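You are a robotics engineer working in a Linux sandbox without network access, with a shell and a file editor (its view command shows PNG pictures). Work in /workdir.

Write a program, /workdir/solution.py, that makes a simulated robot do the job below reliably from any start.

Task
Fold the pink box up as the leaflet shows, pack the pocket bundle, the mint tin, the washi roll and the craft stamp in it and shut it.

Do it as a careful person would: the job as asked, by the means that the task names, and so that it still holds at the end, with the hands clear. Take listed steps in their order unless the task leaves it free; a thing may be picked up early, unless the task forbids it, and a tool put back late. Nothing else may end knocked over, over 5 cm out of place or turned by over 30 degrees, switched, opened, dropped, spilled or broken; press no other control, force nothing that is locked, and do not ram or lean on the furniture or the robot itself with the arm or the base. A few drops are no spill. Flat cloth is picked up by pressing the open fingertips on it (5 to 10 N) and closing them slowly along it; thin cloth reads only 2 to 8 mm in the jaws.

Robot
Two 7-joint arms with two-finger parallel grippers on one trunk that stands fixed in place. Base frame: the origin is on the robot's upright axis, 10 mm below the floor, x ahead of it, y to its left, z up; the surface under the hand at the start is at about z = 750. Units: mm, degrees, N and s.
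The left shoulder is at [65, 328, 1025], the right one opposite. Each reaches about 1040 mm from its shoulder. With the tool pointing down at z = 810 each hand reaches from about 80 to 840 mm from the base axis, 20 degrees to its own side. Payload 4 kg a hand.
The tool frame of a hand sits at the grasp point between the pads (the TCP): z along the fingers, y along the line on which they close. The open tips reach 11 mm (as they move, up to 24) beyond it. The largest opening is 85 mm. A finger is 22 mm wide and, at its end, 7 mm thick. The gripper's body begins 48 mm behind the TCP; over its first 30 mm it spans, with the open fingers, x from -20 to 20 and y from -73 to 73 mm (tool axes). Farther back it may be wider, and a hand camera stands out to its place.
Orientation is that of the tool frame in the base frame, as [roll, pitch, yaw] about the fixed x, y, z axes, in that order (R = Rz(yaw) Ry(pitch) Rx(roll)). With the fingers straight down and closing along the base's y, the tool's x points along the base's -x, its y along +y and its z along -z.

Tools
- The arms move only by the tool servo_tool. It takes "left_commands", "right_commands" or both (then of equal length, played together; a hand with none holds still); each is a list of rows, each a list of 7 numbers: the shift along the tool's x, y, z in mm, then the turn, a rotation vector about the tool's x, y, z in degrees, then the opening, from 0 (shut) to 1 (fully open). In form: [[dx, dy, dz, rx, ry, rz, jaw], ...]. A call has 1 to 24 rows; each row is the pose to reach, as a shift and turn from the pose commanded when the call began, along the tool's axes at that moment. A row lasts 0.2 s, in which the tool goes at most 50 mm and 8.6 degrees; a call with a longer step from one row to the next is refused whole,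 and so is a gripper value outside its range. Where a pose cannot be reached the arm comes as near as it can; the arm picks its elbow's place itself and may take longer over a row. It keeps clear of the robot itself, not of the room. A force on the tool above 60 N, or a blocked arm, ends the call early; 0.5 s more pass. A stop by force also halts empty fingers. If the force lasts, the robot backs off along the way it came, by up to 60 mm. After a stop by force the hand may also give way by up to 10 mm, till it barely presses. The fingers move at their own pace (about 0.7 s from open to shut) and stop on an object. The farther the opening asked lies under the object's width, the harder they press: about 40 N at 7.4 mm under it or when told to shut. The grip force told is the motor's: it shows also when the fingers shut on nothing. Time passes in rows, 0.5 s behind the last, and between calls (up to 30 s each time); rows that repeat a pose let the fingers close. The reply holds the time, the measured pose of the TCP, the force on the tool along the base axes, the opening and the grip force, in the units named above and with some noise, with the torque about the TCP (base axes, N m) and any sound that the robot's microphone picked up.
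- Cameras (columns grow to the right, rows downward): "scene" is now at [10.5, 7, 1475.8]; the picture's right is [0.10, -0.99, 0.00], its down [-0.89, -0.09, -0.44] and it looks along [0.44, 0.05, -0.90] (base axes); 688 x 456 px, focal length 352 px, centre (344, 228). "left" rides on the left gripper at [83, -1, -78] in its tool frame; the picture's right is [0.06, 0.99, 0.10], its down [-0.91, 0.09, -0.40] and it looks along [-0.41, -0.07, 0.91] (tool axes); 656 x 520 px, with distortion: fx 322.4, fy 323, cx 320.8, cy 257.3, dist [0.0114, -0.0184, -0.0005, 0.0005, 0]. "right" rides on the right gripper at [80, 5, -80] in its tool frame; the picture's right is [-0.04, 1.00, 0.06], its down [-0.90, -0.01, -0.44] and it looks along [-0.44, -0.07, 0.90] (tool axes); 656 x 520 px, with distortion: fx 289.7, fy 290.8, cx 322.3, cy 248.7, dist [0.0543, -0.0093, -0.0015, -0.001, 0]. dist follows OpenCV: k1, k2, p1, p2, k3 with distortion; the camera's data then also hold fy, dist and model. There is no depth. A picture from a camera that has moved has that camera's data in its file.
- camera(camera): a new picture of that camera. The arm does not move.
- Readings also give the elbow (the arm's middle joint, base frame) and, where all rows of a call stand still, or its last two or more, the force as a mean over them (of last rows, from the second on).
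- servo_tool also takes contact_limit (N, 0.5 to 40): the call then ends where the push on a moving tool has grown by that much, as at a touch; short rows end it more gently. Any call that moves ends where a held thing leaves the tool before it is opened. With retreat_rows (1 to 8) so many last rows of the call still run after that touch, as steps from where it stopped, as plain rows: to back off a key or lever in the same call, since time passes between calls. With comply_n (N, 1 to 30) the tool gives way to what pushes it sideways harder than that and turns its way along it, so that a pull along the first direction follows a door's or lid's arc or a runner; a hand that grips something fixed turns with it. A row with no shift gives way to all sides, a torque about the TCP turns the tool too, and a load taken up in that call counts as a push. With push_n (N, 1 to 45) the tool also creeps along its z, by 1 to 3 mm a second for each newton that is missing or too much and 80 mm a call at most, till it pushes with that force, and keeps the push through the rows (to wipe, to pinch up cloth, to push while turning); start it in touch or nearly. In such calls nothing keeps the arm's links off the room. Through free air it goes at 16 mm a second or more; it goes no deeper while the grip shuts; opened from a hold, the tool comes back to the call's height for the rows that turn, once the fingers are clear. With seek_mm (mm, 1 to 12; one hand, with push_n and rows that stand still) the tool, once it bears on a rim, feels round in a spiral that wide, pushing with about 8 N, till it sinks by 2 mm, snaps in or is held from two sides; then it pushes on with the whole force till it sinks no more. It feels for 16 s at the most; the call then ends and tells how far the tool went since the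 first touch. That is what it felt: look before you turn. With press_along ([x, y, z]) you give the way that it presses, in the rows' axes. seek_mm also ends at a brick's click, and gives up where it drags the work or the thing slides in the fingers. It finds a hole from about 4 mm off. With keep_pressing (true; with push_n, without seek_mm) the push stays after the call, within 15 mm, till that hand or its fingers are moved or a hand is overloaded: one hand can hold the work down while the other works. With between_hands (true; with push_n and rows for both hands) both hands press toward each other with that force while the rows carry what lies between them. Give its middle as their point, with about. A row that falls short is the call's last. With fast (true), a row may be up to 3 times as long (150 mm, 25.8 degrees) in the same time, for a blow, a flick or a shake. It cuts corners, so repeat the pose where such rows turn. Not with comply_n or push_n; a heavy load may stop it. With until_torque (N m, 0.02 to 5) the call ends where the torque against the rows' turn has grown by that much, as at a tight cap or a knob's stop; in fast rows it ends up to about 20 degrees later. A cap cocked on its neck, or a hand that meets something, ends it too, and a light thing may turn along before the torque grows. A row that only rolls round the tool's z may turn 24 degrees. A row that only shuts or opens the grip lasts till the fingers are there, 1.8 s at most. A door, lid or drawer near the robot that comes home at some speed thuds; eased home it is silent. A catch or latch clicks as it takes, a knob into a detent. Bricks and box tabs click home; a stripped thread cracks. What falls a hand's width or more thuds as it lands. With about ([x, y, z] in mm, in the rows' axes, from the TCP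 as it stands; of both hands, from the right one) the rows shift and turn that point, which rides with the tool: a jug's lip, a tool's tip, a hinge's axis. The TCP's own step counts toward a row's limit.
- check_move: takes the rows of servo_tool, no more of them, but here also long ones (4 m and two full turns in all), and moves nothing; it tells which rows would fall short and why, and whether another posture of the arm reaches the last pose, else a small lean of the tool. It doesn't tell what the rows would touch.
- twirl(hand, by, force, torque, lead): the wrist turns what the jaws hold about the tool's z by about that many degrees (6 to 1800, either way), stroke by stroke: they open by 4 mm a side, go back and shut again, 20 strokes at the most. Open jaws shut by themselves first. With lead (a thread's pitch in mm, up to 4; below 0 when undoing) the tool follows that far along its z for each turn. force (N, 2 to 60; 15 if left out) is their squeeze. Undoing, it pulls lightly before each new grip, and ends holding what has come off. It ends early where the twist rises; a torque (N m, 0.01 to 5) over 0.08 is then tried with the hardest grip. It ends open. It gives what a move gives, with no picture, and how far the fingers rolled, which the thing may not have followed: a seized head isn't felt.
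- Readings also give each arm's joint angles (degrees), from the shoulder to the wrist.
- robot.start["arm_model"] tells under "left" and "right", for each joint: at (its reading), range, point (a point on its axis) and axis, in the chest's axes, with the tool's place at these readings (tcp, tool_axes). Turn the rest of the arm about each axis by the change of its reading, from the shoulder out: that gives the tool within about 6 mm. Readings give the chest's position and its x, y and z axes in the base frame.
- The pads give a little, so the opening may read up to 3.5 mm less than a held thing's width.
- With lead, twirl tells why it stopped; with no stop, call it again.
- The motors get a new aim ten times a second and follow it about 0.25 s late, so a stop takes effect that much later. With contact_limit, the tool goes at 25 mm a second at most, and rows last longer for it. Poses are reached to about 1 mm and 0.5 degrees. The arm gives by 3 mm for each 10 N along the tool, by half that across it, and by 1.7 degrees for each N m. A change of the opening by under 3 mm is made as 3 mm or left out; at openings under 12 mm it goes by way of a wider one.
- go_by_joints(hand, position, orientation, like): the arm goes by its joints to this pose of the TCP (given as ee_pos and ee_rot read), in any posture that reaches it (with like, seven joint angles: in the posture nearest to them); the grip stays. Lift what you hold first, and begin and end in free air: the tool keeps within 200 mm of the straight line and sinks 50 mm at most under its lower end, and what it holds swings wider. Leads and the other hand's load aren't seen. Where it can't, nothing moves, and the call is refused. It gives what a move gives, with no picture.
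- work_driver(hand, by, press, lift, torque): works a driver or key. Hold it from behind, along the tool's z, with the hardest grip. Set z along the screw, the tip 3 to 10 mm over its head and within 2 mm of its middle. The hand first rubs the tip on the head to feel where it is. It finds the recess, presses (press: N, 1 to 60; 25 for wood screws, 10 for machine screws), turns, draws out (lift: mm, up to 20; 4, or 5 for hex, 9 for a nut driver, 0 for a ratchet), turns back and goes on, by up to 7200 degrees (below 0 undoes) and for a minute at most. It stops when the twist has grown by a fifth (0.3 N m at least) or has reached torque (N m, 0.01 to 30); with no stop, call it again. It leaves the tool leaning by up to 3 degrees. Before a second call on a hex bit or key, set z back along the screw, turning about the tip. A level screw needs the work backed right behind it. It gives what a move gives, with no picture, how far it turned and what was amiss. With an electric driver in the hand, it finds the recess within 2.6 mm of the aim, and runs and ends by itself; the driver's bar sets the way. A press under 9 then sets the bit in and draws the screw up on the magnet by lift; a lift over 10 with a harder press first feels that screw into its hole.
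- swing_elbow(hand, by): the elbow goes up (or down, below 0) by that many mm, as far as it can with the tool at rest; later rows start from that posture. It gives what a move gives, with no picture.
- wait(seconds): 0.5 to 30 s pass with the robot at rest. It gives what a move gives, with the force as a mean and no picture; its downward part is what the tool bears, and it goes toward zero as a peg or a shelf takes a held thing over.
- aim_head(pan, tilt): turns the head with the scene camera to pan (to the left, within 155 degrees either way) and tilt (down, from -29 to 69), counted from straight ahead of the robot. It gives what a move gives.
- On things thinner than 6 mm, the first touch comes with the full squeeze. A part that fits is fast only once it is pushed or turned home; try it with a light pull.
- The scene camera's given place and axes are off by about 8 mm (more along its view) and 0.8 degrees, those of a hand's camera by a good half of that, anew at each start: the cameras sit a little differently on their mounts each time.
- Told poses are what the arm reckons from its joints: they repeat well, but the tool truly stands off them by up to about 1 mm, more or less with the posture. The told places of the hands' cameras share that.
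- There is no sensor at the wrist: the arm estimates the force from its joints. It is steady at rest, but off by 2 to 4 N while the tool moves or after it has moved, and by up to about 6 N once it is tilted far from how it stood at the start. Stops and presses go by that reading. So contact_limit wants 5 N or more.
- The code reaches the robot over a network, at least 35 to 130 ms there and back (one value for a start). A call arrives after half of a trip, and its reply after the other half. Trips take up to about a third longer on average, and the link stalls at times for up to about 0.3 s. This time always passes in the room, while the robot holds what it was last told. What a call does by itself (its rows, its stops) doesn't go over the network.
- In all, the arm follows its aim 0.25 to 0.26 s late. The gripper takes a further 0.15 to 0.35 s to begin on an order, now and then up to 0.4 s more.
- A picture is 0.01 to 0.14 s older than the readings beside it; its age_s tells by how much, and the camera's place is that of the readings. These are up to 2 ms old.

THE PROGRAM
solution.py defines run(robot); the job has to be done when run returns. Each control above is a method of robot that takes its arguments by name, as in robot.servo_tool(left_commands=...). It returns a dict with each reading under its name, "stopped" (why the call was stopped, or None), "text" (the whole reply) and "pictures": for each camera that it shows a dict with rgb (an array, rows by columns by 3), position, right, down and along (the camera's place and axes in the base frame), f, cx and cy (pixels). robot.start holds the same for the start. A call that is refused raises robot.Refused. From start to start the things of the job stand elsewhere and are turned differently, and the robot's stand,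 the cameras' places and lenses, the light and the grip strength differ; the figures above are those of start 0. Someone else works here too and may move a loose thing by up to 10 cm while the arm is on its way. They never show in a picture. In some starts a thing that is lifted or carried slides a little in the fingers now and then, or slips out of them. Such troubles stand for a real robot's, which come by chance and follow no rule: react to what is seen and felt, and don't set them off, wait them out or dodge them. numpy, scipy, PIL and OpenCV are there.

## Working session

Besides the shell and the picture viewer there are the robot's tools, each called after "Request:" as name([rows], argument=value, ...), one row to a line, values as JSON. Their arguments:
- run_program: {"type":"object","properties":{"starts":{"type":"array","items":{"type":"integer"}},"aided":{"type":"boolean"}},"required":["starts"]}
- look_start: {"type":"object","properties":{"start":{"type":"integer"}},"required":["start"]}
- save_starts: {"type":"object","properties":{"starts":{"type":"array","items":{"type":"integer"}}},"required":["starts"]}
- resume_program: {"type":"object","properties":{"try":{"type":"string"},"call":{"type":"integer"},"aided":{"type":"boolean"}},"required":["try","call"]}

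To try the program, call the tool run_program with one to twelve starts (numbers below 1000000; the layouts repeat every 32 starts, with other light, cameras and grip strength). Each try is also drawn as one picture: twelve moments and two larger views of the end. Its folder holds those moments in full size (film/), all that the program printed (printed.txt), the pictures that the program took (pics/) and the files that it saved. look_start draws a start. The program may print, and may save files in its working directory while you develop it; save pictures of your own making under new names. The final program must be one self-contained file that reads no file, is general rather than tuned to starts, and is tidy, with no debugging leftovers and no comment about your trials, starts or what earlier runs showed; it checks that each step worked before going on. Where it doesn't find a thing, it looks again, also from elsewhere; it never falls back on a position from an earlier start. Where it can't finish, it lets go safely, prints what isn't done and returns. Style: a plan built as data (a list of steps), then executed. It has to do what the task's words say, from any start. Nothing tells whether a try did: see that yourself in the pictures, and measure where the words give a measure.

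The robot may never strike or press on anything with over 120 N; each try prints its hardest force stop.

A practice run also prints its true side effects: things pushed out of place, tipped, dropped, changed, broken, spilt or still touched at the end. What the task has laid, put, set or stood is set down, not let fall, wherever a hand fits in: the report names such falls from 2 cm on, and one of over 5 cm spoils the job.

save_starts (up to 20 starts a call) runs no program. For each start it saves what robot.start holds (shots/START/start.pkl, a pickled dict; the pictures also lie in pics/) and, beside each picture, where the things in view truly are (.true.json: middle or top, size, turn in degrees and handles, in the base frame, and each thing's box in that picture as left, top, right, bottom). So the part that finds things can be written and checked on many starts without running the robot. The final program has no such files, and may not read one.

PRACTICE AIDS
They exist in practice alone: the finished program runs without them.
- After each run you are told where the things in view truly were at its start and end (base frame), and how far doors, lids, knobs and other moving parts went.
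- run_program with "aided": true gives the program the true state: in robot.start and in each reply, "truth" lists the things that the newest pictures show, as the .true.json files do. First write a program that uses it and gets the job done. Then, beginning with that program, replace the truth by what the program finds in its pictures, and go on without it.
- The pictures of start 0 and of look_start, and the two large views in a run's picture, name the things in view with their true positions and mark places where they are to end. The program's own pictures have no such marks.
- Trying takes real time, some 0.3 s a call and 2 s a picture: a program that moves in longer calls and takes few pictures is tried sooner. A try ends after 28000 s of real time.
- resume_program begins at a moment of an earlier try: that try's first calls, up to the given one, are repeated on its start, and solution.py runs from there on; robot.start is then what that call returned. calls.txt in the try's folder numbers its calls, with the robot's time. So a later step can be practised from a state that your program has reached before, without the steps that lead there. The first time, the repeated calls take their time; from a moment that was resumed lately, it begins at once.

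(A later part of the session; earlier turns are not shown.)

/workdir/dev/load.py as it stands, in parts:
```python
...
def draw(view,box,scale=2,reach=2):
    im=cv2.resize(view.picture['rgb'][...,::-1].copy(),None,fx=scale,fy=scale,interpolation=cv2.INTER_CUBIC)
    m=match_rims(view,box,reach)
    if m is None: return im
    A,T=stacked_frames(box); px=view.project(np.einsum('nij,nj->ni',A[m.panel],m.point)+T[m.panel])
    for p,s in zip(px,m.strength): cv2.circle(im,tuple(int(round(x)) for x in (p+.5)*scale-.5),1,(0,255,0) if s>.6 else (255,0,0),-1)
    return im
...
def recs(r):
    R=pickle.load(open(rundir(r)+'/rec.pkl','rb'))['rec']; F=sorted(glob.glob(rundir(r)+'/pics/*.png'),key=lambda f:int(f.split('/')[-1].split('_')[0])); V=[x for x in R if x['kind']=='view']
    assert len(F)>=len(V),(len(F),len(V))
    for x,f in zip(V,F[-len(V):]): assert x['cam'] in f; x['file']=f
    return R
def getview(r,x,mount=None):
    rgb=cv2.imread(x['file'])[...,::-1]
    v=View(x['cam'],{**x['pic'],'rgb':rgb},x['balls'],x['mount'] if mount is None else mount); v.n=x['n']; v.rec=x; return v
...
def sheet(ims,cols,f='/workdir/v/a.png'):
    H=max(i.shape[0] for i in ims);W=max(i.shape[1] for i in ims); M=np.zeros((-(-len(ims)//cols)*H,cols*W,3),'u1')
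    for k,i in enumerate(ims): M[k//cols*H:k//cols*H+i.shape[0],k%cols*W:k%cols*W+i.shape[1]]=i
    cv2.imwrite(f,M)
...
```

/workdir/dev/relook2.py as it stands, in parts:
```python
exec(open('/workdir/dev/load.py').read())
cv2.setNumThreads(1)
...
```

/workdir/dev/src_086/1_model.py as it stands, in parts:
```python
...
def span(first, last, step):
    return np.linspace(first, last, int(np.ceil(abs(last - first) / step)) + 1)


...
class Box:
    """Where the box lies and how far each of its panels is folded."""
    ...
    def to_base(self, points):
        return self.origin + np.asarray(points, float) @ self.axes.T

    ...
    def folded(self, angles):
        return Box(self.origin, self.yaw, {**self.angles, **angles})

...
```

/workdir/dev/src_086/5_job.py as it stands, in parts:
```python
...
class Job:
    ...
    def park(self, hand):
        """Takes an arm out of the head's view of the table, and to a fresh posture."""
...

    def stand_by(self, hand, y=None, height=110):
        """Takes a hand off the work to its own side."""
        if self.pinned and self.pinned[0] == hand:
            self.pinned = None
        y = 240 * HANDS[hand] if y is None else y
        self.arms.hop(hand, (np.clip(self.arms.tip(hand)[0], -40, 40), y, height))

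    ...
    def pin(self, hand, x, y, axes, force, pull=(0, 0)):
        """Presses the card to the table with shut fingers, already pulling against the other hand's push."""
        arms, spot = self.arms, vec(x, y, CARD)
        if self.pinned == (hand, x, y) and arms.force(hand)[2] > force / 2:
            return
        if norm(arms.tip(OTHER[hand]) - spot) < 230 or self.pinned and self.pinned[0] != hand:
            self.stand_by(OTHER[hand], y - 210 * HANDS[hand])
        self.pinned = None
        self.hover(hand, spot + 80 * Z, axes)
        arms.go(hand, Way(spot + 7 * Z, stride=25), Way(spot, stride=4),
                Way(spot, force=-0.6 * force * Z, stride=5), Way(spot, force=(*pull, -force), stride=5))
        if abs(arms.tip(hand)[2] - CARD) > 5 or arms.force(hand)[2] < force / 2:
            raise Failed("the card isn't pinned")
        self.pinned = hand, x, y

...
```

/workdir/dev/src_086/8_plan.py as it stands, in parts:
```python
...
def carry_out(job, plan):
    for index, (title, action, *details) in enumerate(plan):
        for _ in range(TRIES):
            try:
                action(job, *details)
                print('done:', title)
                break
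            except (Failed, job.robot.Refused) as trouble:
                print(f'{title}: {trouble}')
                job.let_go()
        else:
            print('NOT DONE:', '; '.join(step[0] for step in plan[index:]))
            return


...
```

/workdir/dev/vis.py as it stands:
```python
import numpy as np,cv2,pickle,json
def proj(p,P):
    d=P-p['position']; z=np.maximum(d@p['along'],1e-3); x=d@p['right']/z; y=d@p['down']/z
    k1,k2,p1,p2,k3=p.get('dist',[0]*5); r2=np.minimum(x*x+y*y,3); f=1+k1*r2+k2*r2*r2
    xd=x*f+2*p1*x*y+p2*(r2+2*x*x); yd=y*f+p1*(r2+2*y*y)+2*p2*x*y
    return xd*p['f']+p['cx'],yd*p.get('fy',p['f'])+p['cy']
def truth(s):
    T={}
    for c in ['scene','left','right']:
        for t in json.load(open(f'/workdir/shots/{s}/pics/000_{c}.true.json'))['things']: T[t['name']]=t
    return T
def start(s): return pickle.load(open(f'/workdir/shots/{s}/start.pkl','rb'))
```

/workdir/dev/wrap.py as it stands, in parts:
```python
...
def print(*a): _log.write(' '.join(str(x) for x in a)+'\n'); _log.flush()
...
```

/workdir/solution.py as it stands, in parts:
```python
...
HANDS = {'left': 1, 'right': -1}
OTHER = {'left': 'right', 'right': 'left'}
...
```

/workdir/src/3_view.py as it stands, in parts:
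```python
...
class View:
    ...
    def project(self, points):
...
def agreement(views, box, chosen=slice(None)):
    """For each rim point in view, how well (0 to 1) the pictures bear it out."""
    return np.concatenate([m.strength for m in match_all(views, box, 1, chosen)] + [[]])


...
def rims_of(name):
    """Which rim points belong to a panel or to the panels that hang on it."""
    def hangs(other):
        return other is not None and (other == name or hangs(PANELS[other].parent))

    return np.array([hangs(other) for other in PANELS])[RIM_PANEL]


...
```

```bash
cd /workdir && cat > /tmp/t.py <<'E'
exec(open('/workdir/dev/load.py').read())
ims=[]
for r,n in (('86.1126',101),('86.1150',101)):
    R=recs(r); VR={x['n']:x for x in R if x['kind']=='view'}
    L=[L for L in R if L['kind']=='look' and L['views'][-1]==n][0]
    V=[getview(r,VR[k]) for k in L['views']]; b=Box(**L['after']); name='far back ear'; own=rims_of(name)
    for a in span(-30,21,3):
        t=b.folded({name:a}); o=agreement(V,t,own); al=agreement(V,t)
        print(r,a,len(o),round((o-.4).sum(),1),len(al),round((al-.4).sum(),1))
    for a in (-11,2):
        t=b.folded({name:a})
        for v in (V[0],V[2]):
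            im=draw(v,t,3); c=v.project(t.to_base((85,-100,25)))*3; c=np.clip(c.astype(int),200,np.array(im.shape[1::-1])-200)
            ims.append(im[c[1]-200:c[1]+200,c[0]-200:c[0]+200])
sheet(ims,4)
D=pickle.load(open('dev/scan0.pkl','rb'))+pickle.load(open('dev/scan1.pkl','rb'))
print([(d['name'][:9],round(d['got']),round(d['true'])) for d in D if 'ear' in d['name'] and d['true'] and d['true']<40])
E
python3 /tmp/t.py
```

```text
86.1126 -30.0 29 0.2 433 221.8
86.1126 -27.0 28 3.3 431 224.9
86.1126 -24.0 25 5.1 428 226.3
86.1126 -21.0 18 4.9 419 225.8
86.1126 -18.0 17 6.0 419 227.7
86.1126 -15.0 11 2.3 412 223.7
86.1126 -12.0 11 2.0 412 223.4
86.1126 -9.0 17 1.9 415 221.9
86.1126 -6.0 14 5.6 408 223.2
86.1126 -3.0 14 7.3 408 225.0
86.1126 0.0 14 7.8 415 229.8
86.1126 3.0 14 2.4 415 224.4
86.1126 6.0 14 1.5 415 223.5
86.1126 9.0 14 1.4 415 223.4
86.1126 12.0 13 0.9 414 222.8
86.1126 15.0 14 1.2 415 223.1
86.1126 18.0 14 0.7 416 223.2
86.1126 21.0 14 0.1 416 222.6
86.1150 -30.0 34 3.1 427 233.5
86.1150 -27.0 33 5.3 424 234.8
86.1150 -24.0 25 7.6 416 237.1
86.1150 -21.0 25 8.9 416 238.4
86.1150 -18.0 23 9.5 412 238.0
86.1150 -15.0 22 10.1 411 238.6
86.1150 -12.0 21 11.7 410 240.2
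86.1150 -9.0 16 9.1 406 238.2
86.1150 -6.0 15 8.1 407 238.2
86.1150 -3.0 10 5.7 399 234.1
86.1150 0.0 15 9.0 408 239.8
86.1150 3.0 9 5.4 403 236.8
86.1150 6.0 10 3.0 404 234.4
86.1150 9.0 13 2.8 407 234.2
86.1150 12.0 12 2.4 406 233.7
86.1150 15.0 13 2.0 407 233.4
86.1150 18.0 13 1.8 407 233.2
86.1150 21.0 13 1.6 407 233.0
[('near side', 19, 19), ('far back ', 3, -8), ('near back', -10, -9), ('far front', -8, -8), ('near fron', -10, -9), ('near wing', 15, 18), ('near wing', 35, 35), ('near side', 19, 19), ('far back ', -19, -7), ('near back', -10, -8), ('far front', -6, -7), ('near fron', -9, -8), ('near wing', -2, 0), ('near wing', 14, 17), ('near wing', 36, 37), ('near side', 19, 19), ('far back ', 2, -12), ('near back', -9, -9), ('far front', -12, -12), ('near fron', -10, -9), ('near wing', 14, 18), ('near wing', 36, 36), ('near side', 19, 18), ('far back ', 2, -9), ('near back', -10, -9), ('far front', -9, -9), ('near fron', -9, -8), ('near wing', 1, 0), ('near wing', 19, 18), ('near side', 18, 18), ('far back ', 2, -7), ('near back', -10, -9), ('far front', -7, -7), ('near fron', -9, -9), ('near wing', -2, 0), ('near wing', 14, 17), ('near wing', 32, 33), ('near side', 18, 19), ('far back ', -14, -8), ('near back', -10, -8), ('far front', -7, -8), ('near fron', -10, -8), ('near wing', 14, 17), ('near wing', 35, 36), ('near side', 17, 18), ('far back ', -8, -8), ('near back', -12, -11), ('far front', -7, -8), ('near fron', -11, -11), ('near wing', -2, 0), ('near wing', 15, 20), ('near wing', 34, 36), ('near side', 17, 18), ('far back ', -16, -9), ('near back', -10, -8), ('far front', -10, -9), ('near fron', -10, -8), ('near wing', -2, 0), ('near wing', 12, 18), ('near wing', 36, 36), ('near side', 18, 18), ('far back ', -14, -7), ('near back', -12, -10), ('far front',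 -7, -7), ('near fron', -11, -10), ('near wing', 12, 16), ('near wing', 35, 36), ('near side', 17, 18), ('far back ', -12, -7), ('near back', -10, -8), ('far front', -7, -7), ('near fron', -9, -8), ('near wing', -1, 0), ('near wing', 14, 18), ('near wing', 32, 35), ('near side', 19, 19), ('far back ', 2, -8), ('near back', -10, -8), ('far front', -7, -8), ('near fron', -10, -8), ('near wing', -2, 0), ('near wing', 13, 15), ('near wing', 32, 34), ('near side', 19, 19), ('far back ', 2, -8), ('near back', -10, -10), ('far front', -9, -9), ('near fron', -11, -10), ('near wing', 0, 0), ('near wing', 14, 16), ('near wing', 34, 35), ('near side', 19, 19), ('far back ', 1, -9), ('near back', -8, -6), ('far front', -8, -9), ('near fron', -7, -6), ('near wing', 17, 19), ('near side', 18, 20), ('far back ', -7, -8), ('near back', -8, -7), ('far front', -8, -8), ('near fron', -8, -7), ('near wing', -2, 0), ('near wing', 12, 16), ('near wing', 31, 34), ('near side', 19, 19), ('far back ', 3, -9), ('near back', -10, -8), ('far front', -9, -9), ('near fron', -9, -8), ('near wing', -1, 0), ('near wing', 14, 17), ('near wing', 36, 34), ('near side', 17, 19), ('far back ', -3, -7), ('near back', -9, -8), ('far front', -7, -7), ('near fron', -10, -8), ('near wing', -3, 0), ('near wing', 11, 17), ('near wing', 40, 36), ('near side', 18, 18), ('far back ', -15, -8), ('near back', -10, -9), ('far front', -8, -8), ('near fron', -9, -9), ('near wing', 15, 15), ('near wing', 33, 34), ('near side', 18, 18), ('far back ', -9, -9), ('near back', -8, -7), ('far front', -9, -9), ('near fron', -8, -7), ('near wing', -2, 0), ('near wing', 13, 15), ('near wing', 35, 35), ('near side', 15, 17), ('near side', 27, 29), ('far back ', -6, -5), ('near back', -9, -7), ('far front', -5, -5), ('near fron', -9,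 -7), ('near wing', -6, 0), ('near wing', 7, 17), ('near wing', 15, 31), ('near side', 16, 17), ('far back ', -16, -9), ('near back', -8, -7), ('far front', -9, -9), ('near fron', -10, -7), ('near wing', -1, 0), ('near wing', 13, 17), ('near wing', 36, 36), ('near side', 17, 17), ('far back ', -3, -6), ('near back', -10, -10), ('far front', -6, -6), ('near fron', -10, -10), ('near wing', 0, 0), ('near wing', 17, 18), ('near side', 18, 19), ('far back ', 2, -8), ('near back', -11, -9), ('far front', -8, -8), ('near fron', -10, -9), ('near wing', 0, 0), ('near wing', 15, 19), ('near wing', 36, 36), ('near side', 17, 19), ('far back ', -8, -7), ('near back', -7, -6), ('far front', -7, -7), ('near fron', -7, -7), ('near wing', 0, 0), ('near wing', 13, 17), ('near wing', 32, 34), ('near side', 20, 20), ('far back ', -4, -6), ('near back', -9, -8), ('far front', -7, -7), ('near fron', -9, -8), ('near wing', 17, 18), ('near side', 19, 19), ('far back ', 3, -10), ('near back', -10, -10), ('far front', -10, -10), ('near fron', -10, -9), ('near wing', 0, 0), ('near wing', 18, 20), ('near side', 18, 19), ('far back ', -16, -9), ('near back', -10, -9), ('far front', -9, -9), ('near fron', -10, -9), ('near wing', 14, 19), ('near wing', 37, 36), ('near side', 19, 18), ('far back ', 2, -9), ('near back', -11, -9), ('far front', -8, -9), ('near fron', -10, -9), ('near wing', -1, 0), ('near wing', 13, 17), ('near wing', 36, 37), ('near side', 19, 19), ('far back ', -9, -8), ('near back', -9, -8), ('far front', -8, -8), ('near fron', -8, -8), ('near wing', 0, 0), ('near wing', 15, 19), ('near wing', 33, 36), ('near side', 18, 19), ('far back ', 2, -7), ('near back', -12, -11), ('far front', -7, -7), ('near fron', -12, -11), ('near wing', -1, 0), ('near wing', 11, 17), ('near wing', 37, 34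), ('near side', 17, 19), ('far back ', -16, -11), ('near back', -7, -6), ('far front', -12, -11), ('near fron', -8, -6), ('near wing', -4, 0), ('near wing', 10, 18), ('near wing', 30, 33), ('near side', 17, 19), ('far back ', -23, -9), ('near back', -10, -9), ('far front', -9, -9), ('near fron', -9, -9), ('near wing', 10, 16), ('near wing', 28, 33), ('near side', 17, 18), ('far back ', -8, -8), ('near back', -11, -9), ('far front', -8, -8), ('near fron', -10, -9), ('near wing', -2, 0), ('near wing', 10, 15), ('near wing', 34, 35)]
```

View /workdir/v/a.png

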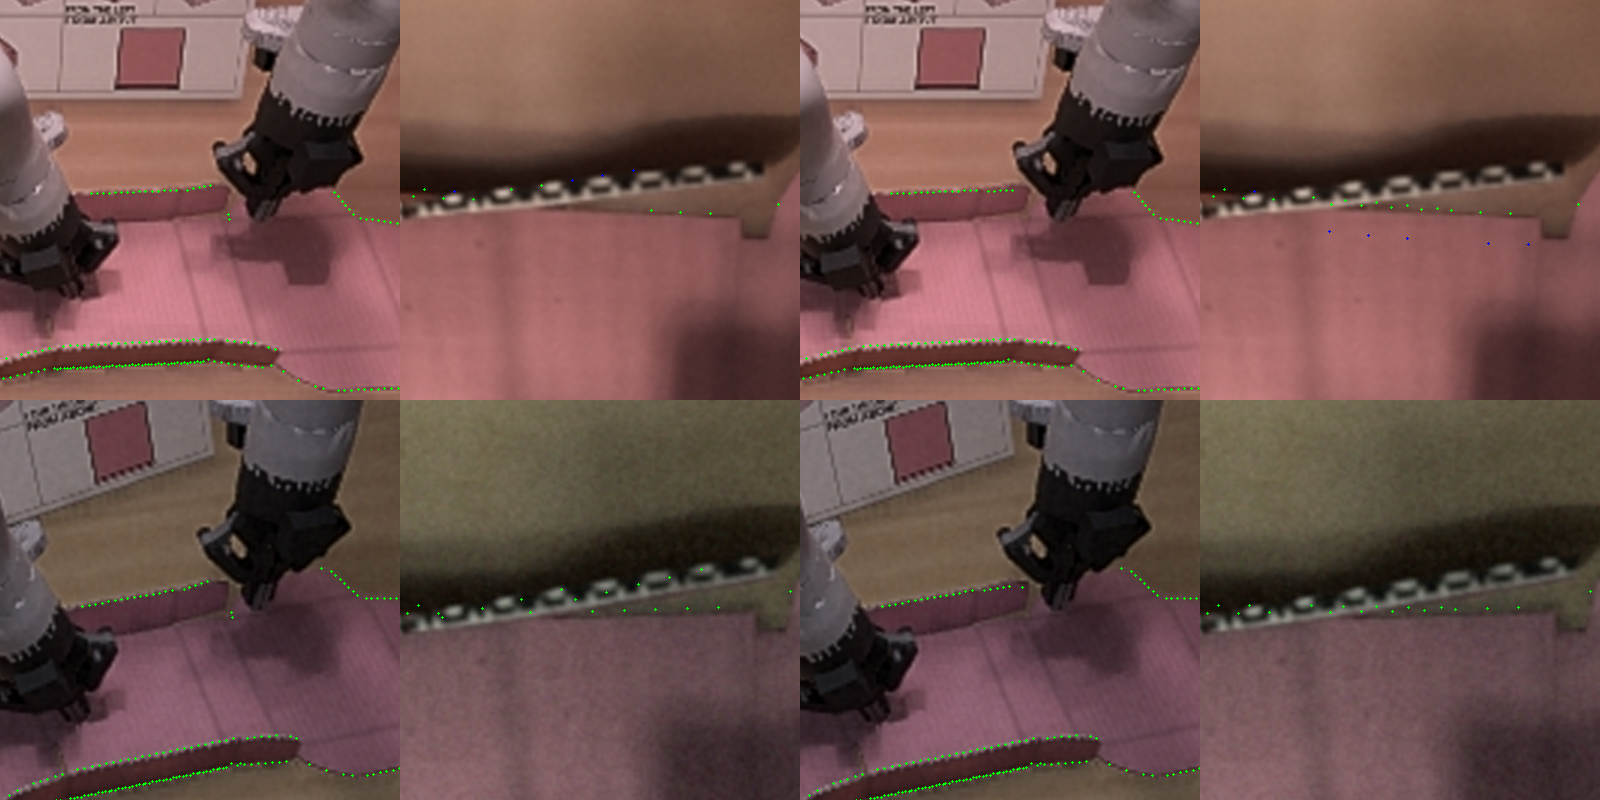

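```bash
cd /workdir && grep -n -i "flip" runs/086_start*/log.txt; grep -n -B14 -A40 "FLIPPED" runs/086_start1084/log.txt | cut -c1-170 | head -110
```

```text
runs/086_start1084/log.txt:133:  #150 left FLIPPED [26,59,-60,75,-129,-74,93]
runs/086_start1084/log.txt:175:  #198 left unflipped [-1,58,-41,115,-109,14,90]
runs/086_start1084/log.txt:177:  #199 left FLIPPED [36,65,-51,61,-133,-73,99]
runs/086_start1084/log.txt:371:  #402 left unflipped [-18,4,-11,107,1,68,6]
119-  look #135 t=273 [375,-244,738]0.1 s0.96 near back ear=91
120-done: fold the near back ear in
121-== 9 fold_ear far front #135 t=273 [375,-244,738]0.1 s0.96 
122-    .136 l[1.6,170.1,111.0] F[0,-0,-1] 
123-    .137 r[0.0,-40.0,82.9] F[-1,-0,-1] 
124-  look #139 t=278 [375,-244,738]0.0 s0.97 
125-    .140 r[-0.4,-39.7,82.9] F[-1,0,-0] 
126-    .141 r[-0.4,-39.9,3.0] F[1,-1,33] 
127-    .142 l[20.1,119.7,90.9] F[0,-1,1] 
128-  look #145 t=283 [375,-244,738]0.0 s0.98 far front ear=-8
129-    .146 l[122.5,126.3,8.2] F[0,-1,1] 
130-    .147 l[55.8,35.2,9.2] F[-1,-1,2] 
131-    .148 
132-    .149 l[45.7,106.2,8.9] F[1,-2,2] 
133:  #150 left FLIPPED [26,59,-60,75,-129,-74,93]
134-    .150 l[19.2,120.0,89.8] F[1,-2,-0] 
135-  look #153 t=301 [375,-243,738]0.1 s0.98 far front ear=90
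136-done: fold the far front ear in
137-== 10 fold_ear near front #153 t=301 [375,-243,738]0.1 s0.98 
138-    .154 l[-60.5,120.4,90.3] F[-0,-2,-1] 
139-  look #157 t=304 [374,-243,738]0.2 s0.99 near front ear=-8
140-    .158 l[-122.2,125.3,8.0] F[1,0,2] 
141-    .159 l[-55.5,34.1,7.7] F[2,-2,0] 
142-    .160 
143-    .161 l[-45.1,106.8,7.2] F[0,-2,1] 
144-    .162 l[-59.8,120.6,89.7] F[1,-2,-1] 
145-  look #165 t=322 [374,-243,738]0.2 s0.98 near front ear=92
146-done: fold the near front ear in
147-== 11 raise_front_wall #165 t=322 [374,-243,738]0.2 s0.98 
148-    .166 l[-39.6,165.0,109.9] F[0,-1,-0] 
149-    .167 r[-0.2,-44.6,83.4] F[-1,1,-1] 
150-  look #169 t=326 [374,-244,738]-0.0 s0.95 
151-    .170 r[-0.2,-44.9,83.3] F[-1,1,-0] 
152-    .171 r[-0.4,-44.8,3.1] F[2,-4,40] 
153-    .172 l[12.5,190.1,108.9] F[1,-2,-1] 
154-  look #175 t=333 [374,-244,738]0.2 s0.98 inner wall=1
155-    .176 l[12.1,196.5,4.2] F[0,-1,-2] 
156-    .177 l[12.4,192.0,-0.3] F[1,2,2] 
157-    .178 l[12.5,191.9,-0.2] F[0,18,2] 
158-    .179 l[12.6,168.8,41.7] F[2,9,11] 
159-    .180 l[12.3,196.1,41.9] F[-0,-2,-0] 
160-    .181 l[12.6,190.2,110.4] F[-1,-2,-0] 
161-  look #184 t=347 [374,-244,738]0.1 s0.97 inner wall=22
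162-    .185 l[12.8,195.4,2.6] F[0,-1,0] 
163-    .186 l[12.5,87.3,87.0] F[-1,0,2] 
164-    .187 l[-0.9,68.4,57.4] F[-2,1,34] 
165-    .188 l[-0.9,67.8,57.1] F[1,3,38] 
166-    .189 l[-1.0,67.4,56.9] F[1,3,37] 
167-    .190 l[-1.0,67.2,56.9] F[0,3,37] 
168-    .191 l[-1.0,66.8,56.7] F[1,3,37] 
169-    .192 l[-1.0,66.3,56.4] F[1,3,37] 
170-    .193 l[0.7,85.9,90.7] F[0,-1,-1] 
171-    .194 l[0.3,169.7,121.1] F[-1,-1,-0] 
172-  look #197 t=370 [373,-243,738]0.0 s0.97 front wall=50 wall top=29
173-done: raise the front wall
174-== 12 roll_wall_over #197 t=370 [373,-243,738]0.0 s0.97 
175-  #198 left unflipped [-1,58,-41,115,-109,14,90]
176-    .198 l[43.2,141.6,47.5] F[1,-1,1] g43.3/0 
177:  #199 left FLIPPED [36,65,-51,61,-133,-73,99]
178-    .199 l[42.1,57.8,49.1] F[-1,-1,6] g44.0/1 
179-    .200 l[42.3,58.8,44.4] F[-0,-1,10] g40.0/2 
180-    .201 l[42.3,60.8,39.3] F[1,1,12] g37.4/5 
181-  #202 NOTE stopped in row 4 (left hand): the held thing left the tool; 
182-    .202 l[42.1,62.9,31.0] F[-1,2,2] g34.8/6 
183-    .203 l[42.2,63.9,29.4] F[-2,4,13] g33.7/7 r[-0.1,-45.7,3.1] F[1,-6,43] 
184-    .204 l[42.9,66.2,25.2] F[-1,3,14] g30.0/7 
185-    .205 l[43.3,70.4,19.7] F[-0,2,7] g23.7/5 
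186-    .206 l[43.3,72.5,16.6] F[1,-0,6] g19.6/6 
187-    .207 l[43.3,74.4,15.7] F[1,-0,4] g16.3/4 
188-    .208 l[43.3,74.1,14.2] F[0,3,4] g10.7/8 
189-    .209 r[-52.5,73.5,62.6] F[-2,1,3] 
190-    .210 r[-53.3,71.5,52.8] F[-4,-2,25] 
191-  #211 NOTE heard: click, click
192-    .211 r[-53.4,71.2,51.7] F[-1,-2,43] 
193-    .212 r[-53.4,71.2,51.5] F[-1,0,44] 
194-    .213 r[-53.4,71.2,51.4] F[-1,-0,44] 
195-    .214 
196-    .215 l[42.8,73.0,14.0] F[2,-0,-1] g28.5/0 
197-    .216 r[-39.8,-130.2,108.7] F[-0,1,-0] 
198-    .217 l[43.0,72.9,15.8] F[-1,-1,0] g60.3/0 
199-    .218 l[0.7,138.2,108.5] F[0,-2,-0] 
200-  look #221 t=428 [374,-245,738]-0.5 s0.98 front wall=88
201-done: roll it over till its tabs catch
202-== 13 slide_tray near #221 t=428 [374,-245,738]-0.5 s0.92 
203-    .222 l[2.4,613.4,332.5] F[1,-1,-1] r[6.7,-123.6,331.3] F[0,0,-0] 
204-  look #223 t=433 [374,-246,738]-0.8 s0.97 
205-    .224 l[0.9,71.8,95.1] F[0,-0,-1] g30.0/0 
206-  look #226 t=437 [374,-244,738]-0.6 s0.95 
207-    .227 l[1.1,71.4,95.6] F[0,-2,-1] g30.0/0 
208-    .228 l[1.3,72.4,25.2] F[-0,-2,-0] g9.6/5 
209-    .229 l[-2.7,179.9,25.2] F[0,-2,-2] g9.6/5 
210-    .230 l[-2.6,179.8,26.1] F[0,-2,-1] g30.3/0 
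211-    .231 l[27.9,503.3,332.9] F[-0,-2,-1] g30.3/0 r[-4.2,-232.8,331.2] F[0,-0,-1] 
212-  look #232 t=450 [375,-138,738]1.2 s0.99 
213-done: draw the lid into reach
214-== 14 fold_wing near #232 t=450 [375,-138,738]1.2 s0.99 
215-    .233 r[27.2,-229.4,81.7] F[-2,-0,-1] 
216-  look #235 t=453 [375,-137,738]1.2 s0.98 
217-    .236 r[27.4,-229.2,81.8] F[-1,0,-1] 
```

```bash
cd /workdir && python3 - <<'E'
p='src/5_job.py'; s=open(p).read()
s=s.replace('''    def stand_by(self, hand, y=None, height=110):
        """Takes a hand off the work to its own side."""
        if self.pinned and self.pinned[0] == hand:
''','''    def pins(self, hand):
        return self.pinned is not None and self.pinned[0] == hand

    def untwist(self):
        """Parks a free arm whose wrist has flipped over."""
        for hand in HANDS:
            if self.arms.reading[hand + '_joint angles'][5] < 0 and not self.pins(hand):
                with suppress(Failed):
                    self.park(hand)

    def stand_by(self, hand, y=None, height=110):
        """Takes a hand off the work to its own side."""
        if self.pins(hand):
''')
s=s.replace("< 230 or self.pinned and self.pinned[0] != hand:","< 230 or self.pins(OTHER[hand]):")
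open(p,'w').write(s)
p='src/8_plan.py'; s=open(p).read()
s=s.replace('''                action(job, *details)
''','''                job.untwist()
                action(job, *details)
''')
open(p,'w').write(s)
E
python3 dev/build.py final && python3 dev/lint.py; diff dev/solution_086.py solution.py
```

```text
attrs never read set()
1781 lines '  carry_out(Job(robot), PLAN)\n'
540,543c540,547
<     """The box with this panel at the angle that the pictures bear out best."""
<     rims = rims_of(name)
<     return max((box.folded({name: angle}) for angle in angles),
<                key=lambda trial: (agreement(views, trial, rims) - 0.4).sum())
---
>     """The box with this panel at the angle that the pictures bear out best, by its rims and those that it hides."""
>     own = rims_of(name)
> 
>     def merit(trial):
>         borne_out = sum((agreement(views, trial, rims) - 0.4).sum() for rims in (own, slice(None)))
>         return borne_out - 0.01 * abs(trial.angles[name] - box.angles[name])
> 
>     return max((box.folded({name: angle}) for angle in angles), key=merit)
993a998,1007
>     def pins(self, hand):
>         return self.pinned is not None and self.pinned[0] == hand
> 
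>     def untwist(self):
>         """Parks a free arm whose wrist has flipped over."""
>         for hand in HANDS:
>             if self.arms.reading[hand + '_joint angles'][5] < 0 and not self.pins(hand):
>                 with suppress(Failed):
>                     self.park(hand)
> 
996c1010
<         if self.pinned and self.pinned[0] == hand:
---
>         if self.pins(hand):
1015c1029
<         if norm(arms.tip(OTHER[hand]) - spot) < 230 or self.pinned and self.pinned[0] != hand:
---
>         if norm(arms.tip(OTHER[hand]) - spot) < 230 or self.pins(OTHER[hand]):
1752a1767
>                 job.untwist()
```

Request:
run_program(starts=[1084])

```text
start 1084: the simulator could not run this start; take another
```

```bash
cd /workdir; ls runs | tail -3; ls runs/087* 2>/dev/null | head; df -h /workdir /tmp | cat; du -sh runs; free -m
```

```text
086_start1150
086_start271
087_start1084
pics
printed.txt
solution.py
Filesystem      Size  Used Avail Use% Mounted on
/dev/vda        252G   13G   69G  16% /
/dev/vda        252G   13G   69G  16% /
11G	runs
               total        used        free      shared  buff/cache   available
Mem:            3983         401        3345          13         519        3581
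Swap:              0           0           0
```

```bash
cd /workdir && cat runs/087_start1084/printed.txt; ls -la --time-style=full-iso runs/087_start1084 runs/087_start1084/pics | tail -12
```

```text
done: clear the view
done: find the flat box
done: lay it square
done: check the cameras
done: fold the near side up
done: make room behind
-rw-r--r-- 1 agent agent    275 1970-01-01 00:00:00.000000000 +0000 079_right.json
-rw-r--r-- 1 agent agent 482132 1970-01-01 00:00:00.000000000 +0000 079_right.png
-rw-r--r-- 1 agent agent    199 1970-01-01 00:00:00.000000000 +0000 087_scene.json
-rw-r--r-- 1 agent agent 400983 1970-01-01 00:00:00.000000000 +0000 087_scene.png
-rw-r--r-- 1 agent agent    275 1970-01-01 00:00:00.000000000 +0000 088_left.json
-rw-r--r-- 1 agent agent 498116 1970-01-01 00:00:00.000000000 +0000 088_left.png
-rw-r--r-- 1 agent agent    275 1970-01-01 00:00:00.000000000 +0000 089_right.json
-rw-r--r-- 1 agent agent 482554 1970-01-01 00:00:00.000000000 +0000 089_right.png
-rw-r--r-- 1 agent agent    195 1970-01-01 00:00:00.000000000 +0000 092_scene.json
-rw-r--r-- 1 agent agent 405879 1970-01-01 00:00:00.000000000 +0000 092_scene.png
-rw-r--r-- 1 agent agent    277 1970-01-01 00:00:00.000000000 +0000 093_left.json
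-rw-r--r-- 1 agent agent 499378 1970-01-01 00:00:00.000000000 +0000 093_left.png
```

Request:
run_program(starts=[2012,2305,2626,2947,3268,3589,3910,4231,4552,4873,5194,5515])

```text
start 2012: the program ran to its end; ended at 857 s after 435 calls; force stops 0; side effects: none; picture: runs/088_start2012/film.png
truly, at the start (base frame, mm): pink box middle [444.0, -238.0, 739.0], turned 172.0 degrees; pocket bundle middle [332.0, 21.0, 747.0], turned -80.0 degrees; pink box inside top [443.0, -239.0, 741.0], turned 172.0 degrees; mint tin middle [496.0, 53.0, 748.0], turned -20.0 degrees; washi roll middle [330.0, 184.0, 746.0], turned 4.0 degrees; craft stamp middle [473.0, 130.0, 748.0], turned 65.0 degrees; leaflet middle [717.0, -195.0, 870.0], turned -95.0 degrees; pink box left side middle [549.0, -252.0, 739.0], turned to -0.0 degrees (shut 90.0, open 0.0); pink box left front ear middle [562.0, -151.0, 739.0], turned to -0.0 degrees (shut 90.0, open 0.0); pink box front wall middle [457.0, -137.0, 739.0], turned to -0.0 degrees (shut 90.0, open 0.0); pink box wall top middle [461.0, -110.0, 739.0], turned to -0.0 degrees (shut 90.0, open 0.0); pink box inner wall middle [465.0, -83.0, 739.0], turned to 0.0 degrees (shut 90.0, open 0.0); pink box left back ear middle [535.0, -352.0, 739.0], turned to 0.0 degrees (shut 90.0, open 0.0); pink box back wall middle [430.0, -338.0, 739.0], turned to -0.0 degrees (shut 90.0, open 0.0); pink box right side middle [338.0, -223.0, 739.0], turned to -0.0 degrees (shut 90.0, open 0.0); pink box right front ear middle [352.0, -122.0, 739.0], turned to -0.0 degrees (shut 90.0, open 0.0)
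truly, at the end (base frame, mm): pink box middle [372.0, -135.0, 739.0], turned -178.0 degrees; pink box inside top [372.0, -137.0, 741.0], turned -178.0 degrees; pink box wall top middle [369.0, -61.0, 788.0], turned to 90.9 degrees (shut 90.0, open 0.0); pink box front wall middle [369.0, -58.0, 764.0], turned to 89.4 degrees (shut 90.0, open 0.0); pink box lid flap middle [369.0, -70.0, 769.0], turned to 87.4 degrees (shut 90.0, open 0.0); pink box back wall middle [375.0, -212.0, 764.0], turned to 87.4 degrees (shut 90.0, open 0.0); pink box left back ear middle [429.0, -206.0, 764.0], turned to 89.8 degrees (shut 90.0, open 0.0); pink box lid middle [372.0, -142.0, 789.0], turned to 92.2 degrees (shut 90.0, open 0.0); pink box right lid wing middle [298.0, -142.0, 770.0], turned to 97.4 degrees (shut 90.0, open 0.0); pink box right side middle [290.0, -138.0, 764.0], turned to 89.7 degrees (shut 90.0, open 0.0); pink box left lid wing middle [450.0, -135.0, 770.0], turned to 88.7 degrees (shut 90.0, open 0.0); pink box left side middle [454.0, -131.0, 764.0], turned to 89.7 degrees (shut 90.0, open 0.0); leaflet middle [717.0, -195.0, 870.0], turned -95.0 degrees
truly, parts that move: pink box left side turns from 90 (shut) to 0 (open) degrees: -0 at the start, -0 to 144.3 on the way, 89.7 at the end; pink box left front ear turns from 90 (shut) to 0 (open) degrees: -0 at the start, -22.9 to 158 on the way, 89.6 at the end; pink box front wall turns from 90 (shut) to 0 (open) degrees: -0 at the start, -0.1 to 93.2 on the way, 89.4 at the end; pink box wall top turns from 90 (shut) to 0 (open) degrees: -0 at the start, -0.1 to 94.3 on the way, 90.9 at the end; pink box inner wall turns from 90 (shut) to 0 (open) degrees: 0 at the start, 0 to 122.2 on the way, 88.3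 at the end; pink box left back ear turns from 90 (shut) to 0 (open) degrees: 0 at the start, -22.8 to 158.2 on the way, 89.8 at the end; pink box back wall turns from 90 (shut) to 0 (open) degrees: -0 at the start, -0.1 to 90.5 on the way, 87.4 at the end; pink box right side turns from 90 (shut) to 0 (open) degrees: -0 at the start, -0 to 144 on the way, 89.7 at the end
done: clear the view
done: find the flat box
done: lay it square
done: check the cameras
done: fold the near side up
done: make room behind
done: fold the far side up
done: fold the far back ear in
done: fold the near back ear in
done: fold the far front ear in
done: fold the near front ear in
done: raise the front wall
done: roll it over till its tabs catch
done: draw the lid into reach
done: fold the near wing up
done: make room behind the lid
done: fold the far wing up
done: fold the flap up
done: raise the back wall
done: look for the things
done: pack the pocket bundle
done: pack the mint tin
done: pack the washi roll
done: pack the craft stamp
done: shut the lid

start 2305: the program ran to its end; ended at 858 s after 440 calls; force stops 0; side effects: none; picture: runs/088_start2305/film.png
truly, at the start (base frame, mm): pink box middle [500.0, -233.0, 733.0], turned 175.0 degrees; pocket bundle middle [634.0, 112.0, 740.0], turned 150.0 degrees; pink box inside top [500.0, -235.0, 734.0], turned 175.0 degrees; mint tin middle [549.0, 152.0, 742.0], turned -10.0 degrees; washi roll middle [578.0, 209.0, 741.0], turned 1.0 degrees; craft stamp middle [660.0, 173.0, 741.0], turned 116.0 degrees; pink box back wall middle [491.0, -334.0, 733.0], turned to -0.0 degrees (shut 90.0, open 0.0); pink box right side middle [394.0, -224.0, 733.0], turned to -0.0 degrees (shut 90.0, open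 0.0); pink box right back ear middle [386.0, -324.0, 733.0], turned to 0.0 degrees (shut 90.0, open 0.0); pink box left side middle [606.0, -243.0, 733.0], turned to -0.0 degrees (shut 90.0, open 0.0); pink box front wall middle [509.0, -133.0, 733.0], turned to -0.0 degrees (shut 90.0, open 0.0); pink box left back ear middle [597.0, -343.0, 733.0], turned to 0.0 degrees (shut 90.0, open 0.0); pink box right front ear middle [404.0, -122.0, 733.0], turned to -0.0 degrees (shut 90.0, open 0.0); pink box wall top middle [512.0, -105.0, 733.0], turned to -0.0 degrees (shut 90.0, open 0.0); pink box lid middle [483.0, -430.0, 733.0], turned to 0.0 degrees (shut 90.0, open 0.0); pink box inner wall middle [514.0, -77.0, 733.0], turned to 0.0 degrees (shut 90.0, open 0.0)
truly, at the end (base frame, mm): pink box middle [521.0, -46.0, 733.0], turned 179.0 degrees; pink box inside top [521.0, -48.0, 734.0], turned 179.0 degrees; pink box wall top middle [523.0, 28.0, 782.0], turned to 91.0 degrees (shut 90.0, open 0.0); pink box front wall middle [523.0, 31.0, 758.0], turned to 89.4 degrees (shut 90.0, open 0.0); pink box lid flap middle [523.0, 19.0, 761.0], turned to 86.9 degrees (shut 90.0, open 0.0); pink box inner wall middle [523.0, 24.0, 758.0], turned to 88.2 degrees (shut 90.0, open 0.0); pink box back wall middle [520.0, -123.0, 758.0], turned to 87.5 degrees (shut 90.0, open 0.0); pink box left back ear middle [574.0, -121.0, 758.0], turned to 89.4 degrees (shut 90.0, open 0.0); pink box lid middle [521.0, -53.0, 782.0], turned to 92.8 degrees (shut 90.0, open 0.0); pink box right lid wing middle [444.0, -48.0, 763.0], turned to 89.9 degrees (shut 90.0, open 0.0); pink box right side middle [440.0, -44.0, 758.0], turned to 89.7 degrees (shut 90.0, open 0.0); pink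 box left lid wing middle [595.0, -52.0, 763.0], turned to 98.9 degrees (shut 90.0, open 0.0); pink box left side middle [603.0, -48.0, 758.0], turned to 89.7 degrees (shut 90.0, open 0.0); leaflet middle [838.0, -196.0, 864.0], turned -80.0 degrees
truly, parts that move: pink box back wall turns from 90 (shut) to 0 (open) degrees: -0 at the start, -0.1 to 90.5 on the way, 87.5 at the end; pink box right side turns from 90 (shut) to 0 (open) degrees: -0 at the start, -0 to 143.2 on the way, 89.7 at the end; pink box right back ear turns from 90 (shut) to 0 (open) degrees: 0 at the start, -19.7 to 157.8 on the way, 89.5 at the end; pink box left side turns from 90 (shut) to 0 (open) degrees: -0 at the start, -0 to 143.1 on the way, 89.7 at the end; pink box front wall turns from 90 (shut) to 0 (open) degrees: -0 at the start, -0.1 to 93.3 on the way, 89.4 at the end; pink box left back ear turns from 90 (shut) to 0 (open) degrees: 0 at the start, -19.5 to 158.3 on the way, 89.4 at the end; pink box right front ear turns from 90 (shut) to 0 (open) degrees: -0 at the start, -19.7 to 160.1 on the way, 89.6 at the end; pink box wall top turns from 90 (shut) to 0 (open) degrees: -0 at the start, -0.1 to 94.4 on the way, 91 at the end
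done: clear the view
done: find the flat box
done: lay it square
done: check the cameras
done: fold the near side up
done: make room behind
done: fold the far side up
done: fold the far back ear in
done: fold the near back ear in
done: fold the far front ear in
done: fold the near front ear in
done: raise the front wall
done: roll it over till its tabs catch
done: draw the lid into reach
done: fold the near wing up
done: make room behind the lid
done: fold the far wing up
done: fold the flap up
done: raise the back wall
done: look for the things
done: pack the pocket bundle
done: pack the mint tin
done: pack the washi roll
done: pack the craft stamp
done: shut the lid

start 2626: the program ran to its end; ended at 838 s after 436 calls; force stops 0; side effects: none; picture: runs/088_start2626/film.png
truly, at the start (base frame, mm): pink box middle [463.0, -190.0, 740.0], turned 171.0 degrees; pocket bundle middle [404.0, 48.0, 747.0], turned -103.0 degrees; pink box inside top [463.0, -192.0, 742.0], turned 171.0 degrees; mint tin middle [572.0, 114.0, 749.0], turned 20.0 degrees; washi roll middle [404.0, 153.0, 748.0], turned -8.0 degrees; craft stamp middle [566.0, 209.0, 749.0], turned 55.0 degrees; pink box left side middle [568.0, -207.0, 740.0], turned to -0.0 degrees (shut 90.0, open 0.0); pink box front wall middle [479.0, -90.0, 740.0], turned to -0.0 degrees (shut 90.0, open 0.0); pink box left front ear middle [584.0, -106.0, 740.0], turned to -0.0 degrees (shut 90.0, open 0.0); pink box wall top middle [484.0, -63.0, 740.0], turned to -0.0 degrees (shut 90.0, open 0.0); pink box back wall middle [446.0, -290.0, 740.0], turned to -0.0 degrees (shut 90.0, open 0.0); pink box left back ear middle [551.0, -306.0, 740.0], turned to 0.0 degrees (shut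 90.0, open 0.0); pink box inner wall middle [488.0, -35.0, 740.0], turned to 0.0 degrees (shut 90.0, open 0.0); pink box right side middle [358.0, -173.0, 740.0], turned to -0.0 degrees (shut 90.0, open 0.0); pink box right front ear middle [375.0, -72.0, 740.0], turned to -0.0 degrees (shut 90.0, open 0.0); pink box right back ear middle [342.0, -272.0, 740.0], turned to 0.0 degrees (shut 90.0, open 0.0)
truly, at the end (base frame, mm): pink box middle [458.0, -103.0, 740.0], turned -178.0 degrees; pink box inside top [458.0, -105.0, 742.0], turned -178.0 degrees; pink box wall top middle [455.0, -29.0, 789.0], turned to 90.5 degrees (shut 90.0, open 0.0); pink box front wall middle [455.0, -26.0, 765.0], turned to 89.4 degrees (shut 90.0, open 0.0); pink box lid flap middle [456.0, -38.0, 770.0], turned to 87.2 degrees (shut 90.0, open 0.0); pink box back wall middle [461.0, -180.0, 765.0], turned to 87.4 degrees (shut 90.0, open 0.0); pink box lid middle [459.0, -110.0, 789.0], turned to 92.4 degrees (shut 90.0, open 0.0); pink box right lid wing middle [381.0, -110.0, 771.0], turned to 90.1 degrees (shut 90.0, open 0.0); pink box right side middle [377.0, -106.0, 765.0], turned to 89.7 degrees (shut 90.0, open 0.0); pink box left side middle [540.0, -100.0, 765.0], turned to 89.7 degrees (shut 90.0, open 0.0); leaflet middle [863.0, -176.0, 871.0], turned -93.0 degrees
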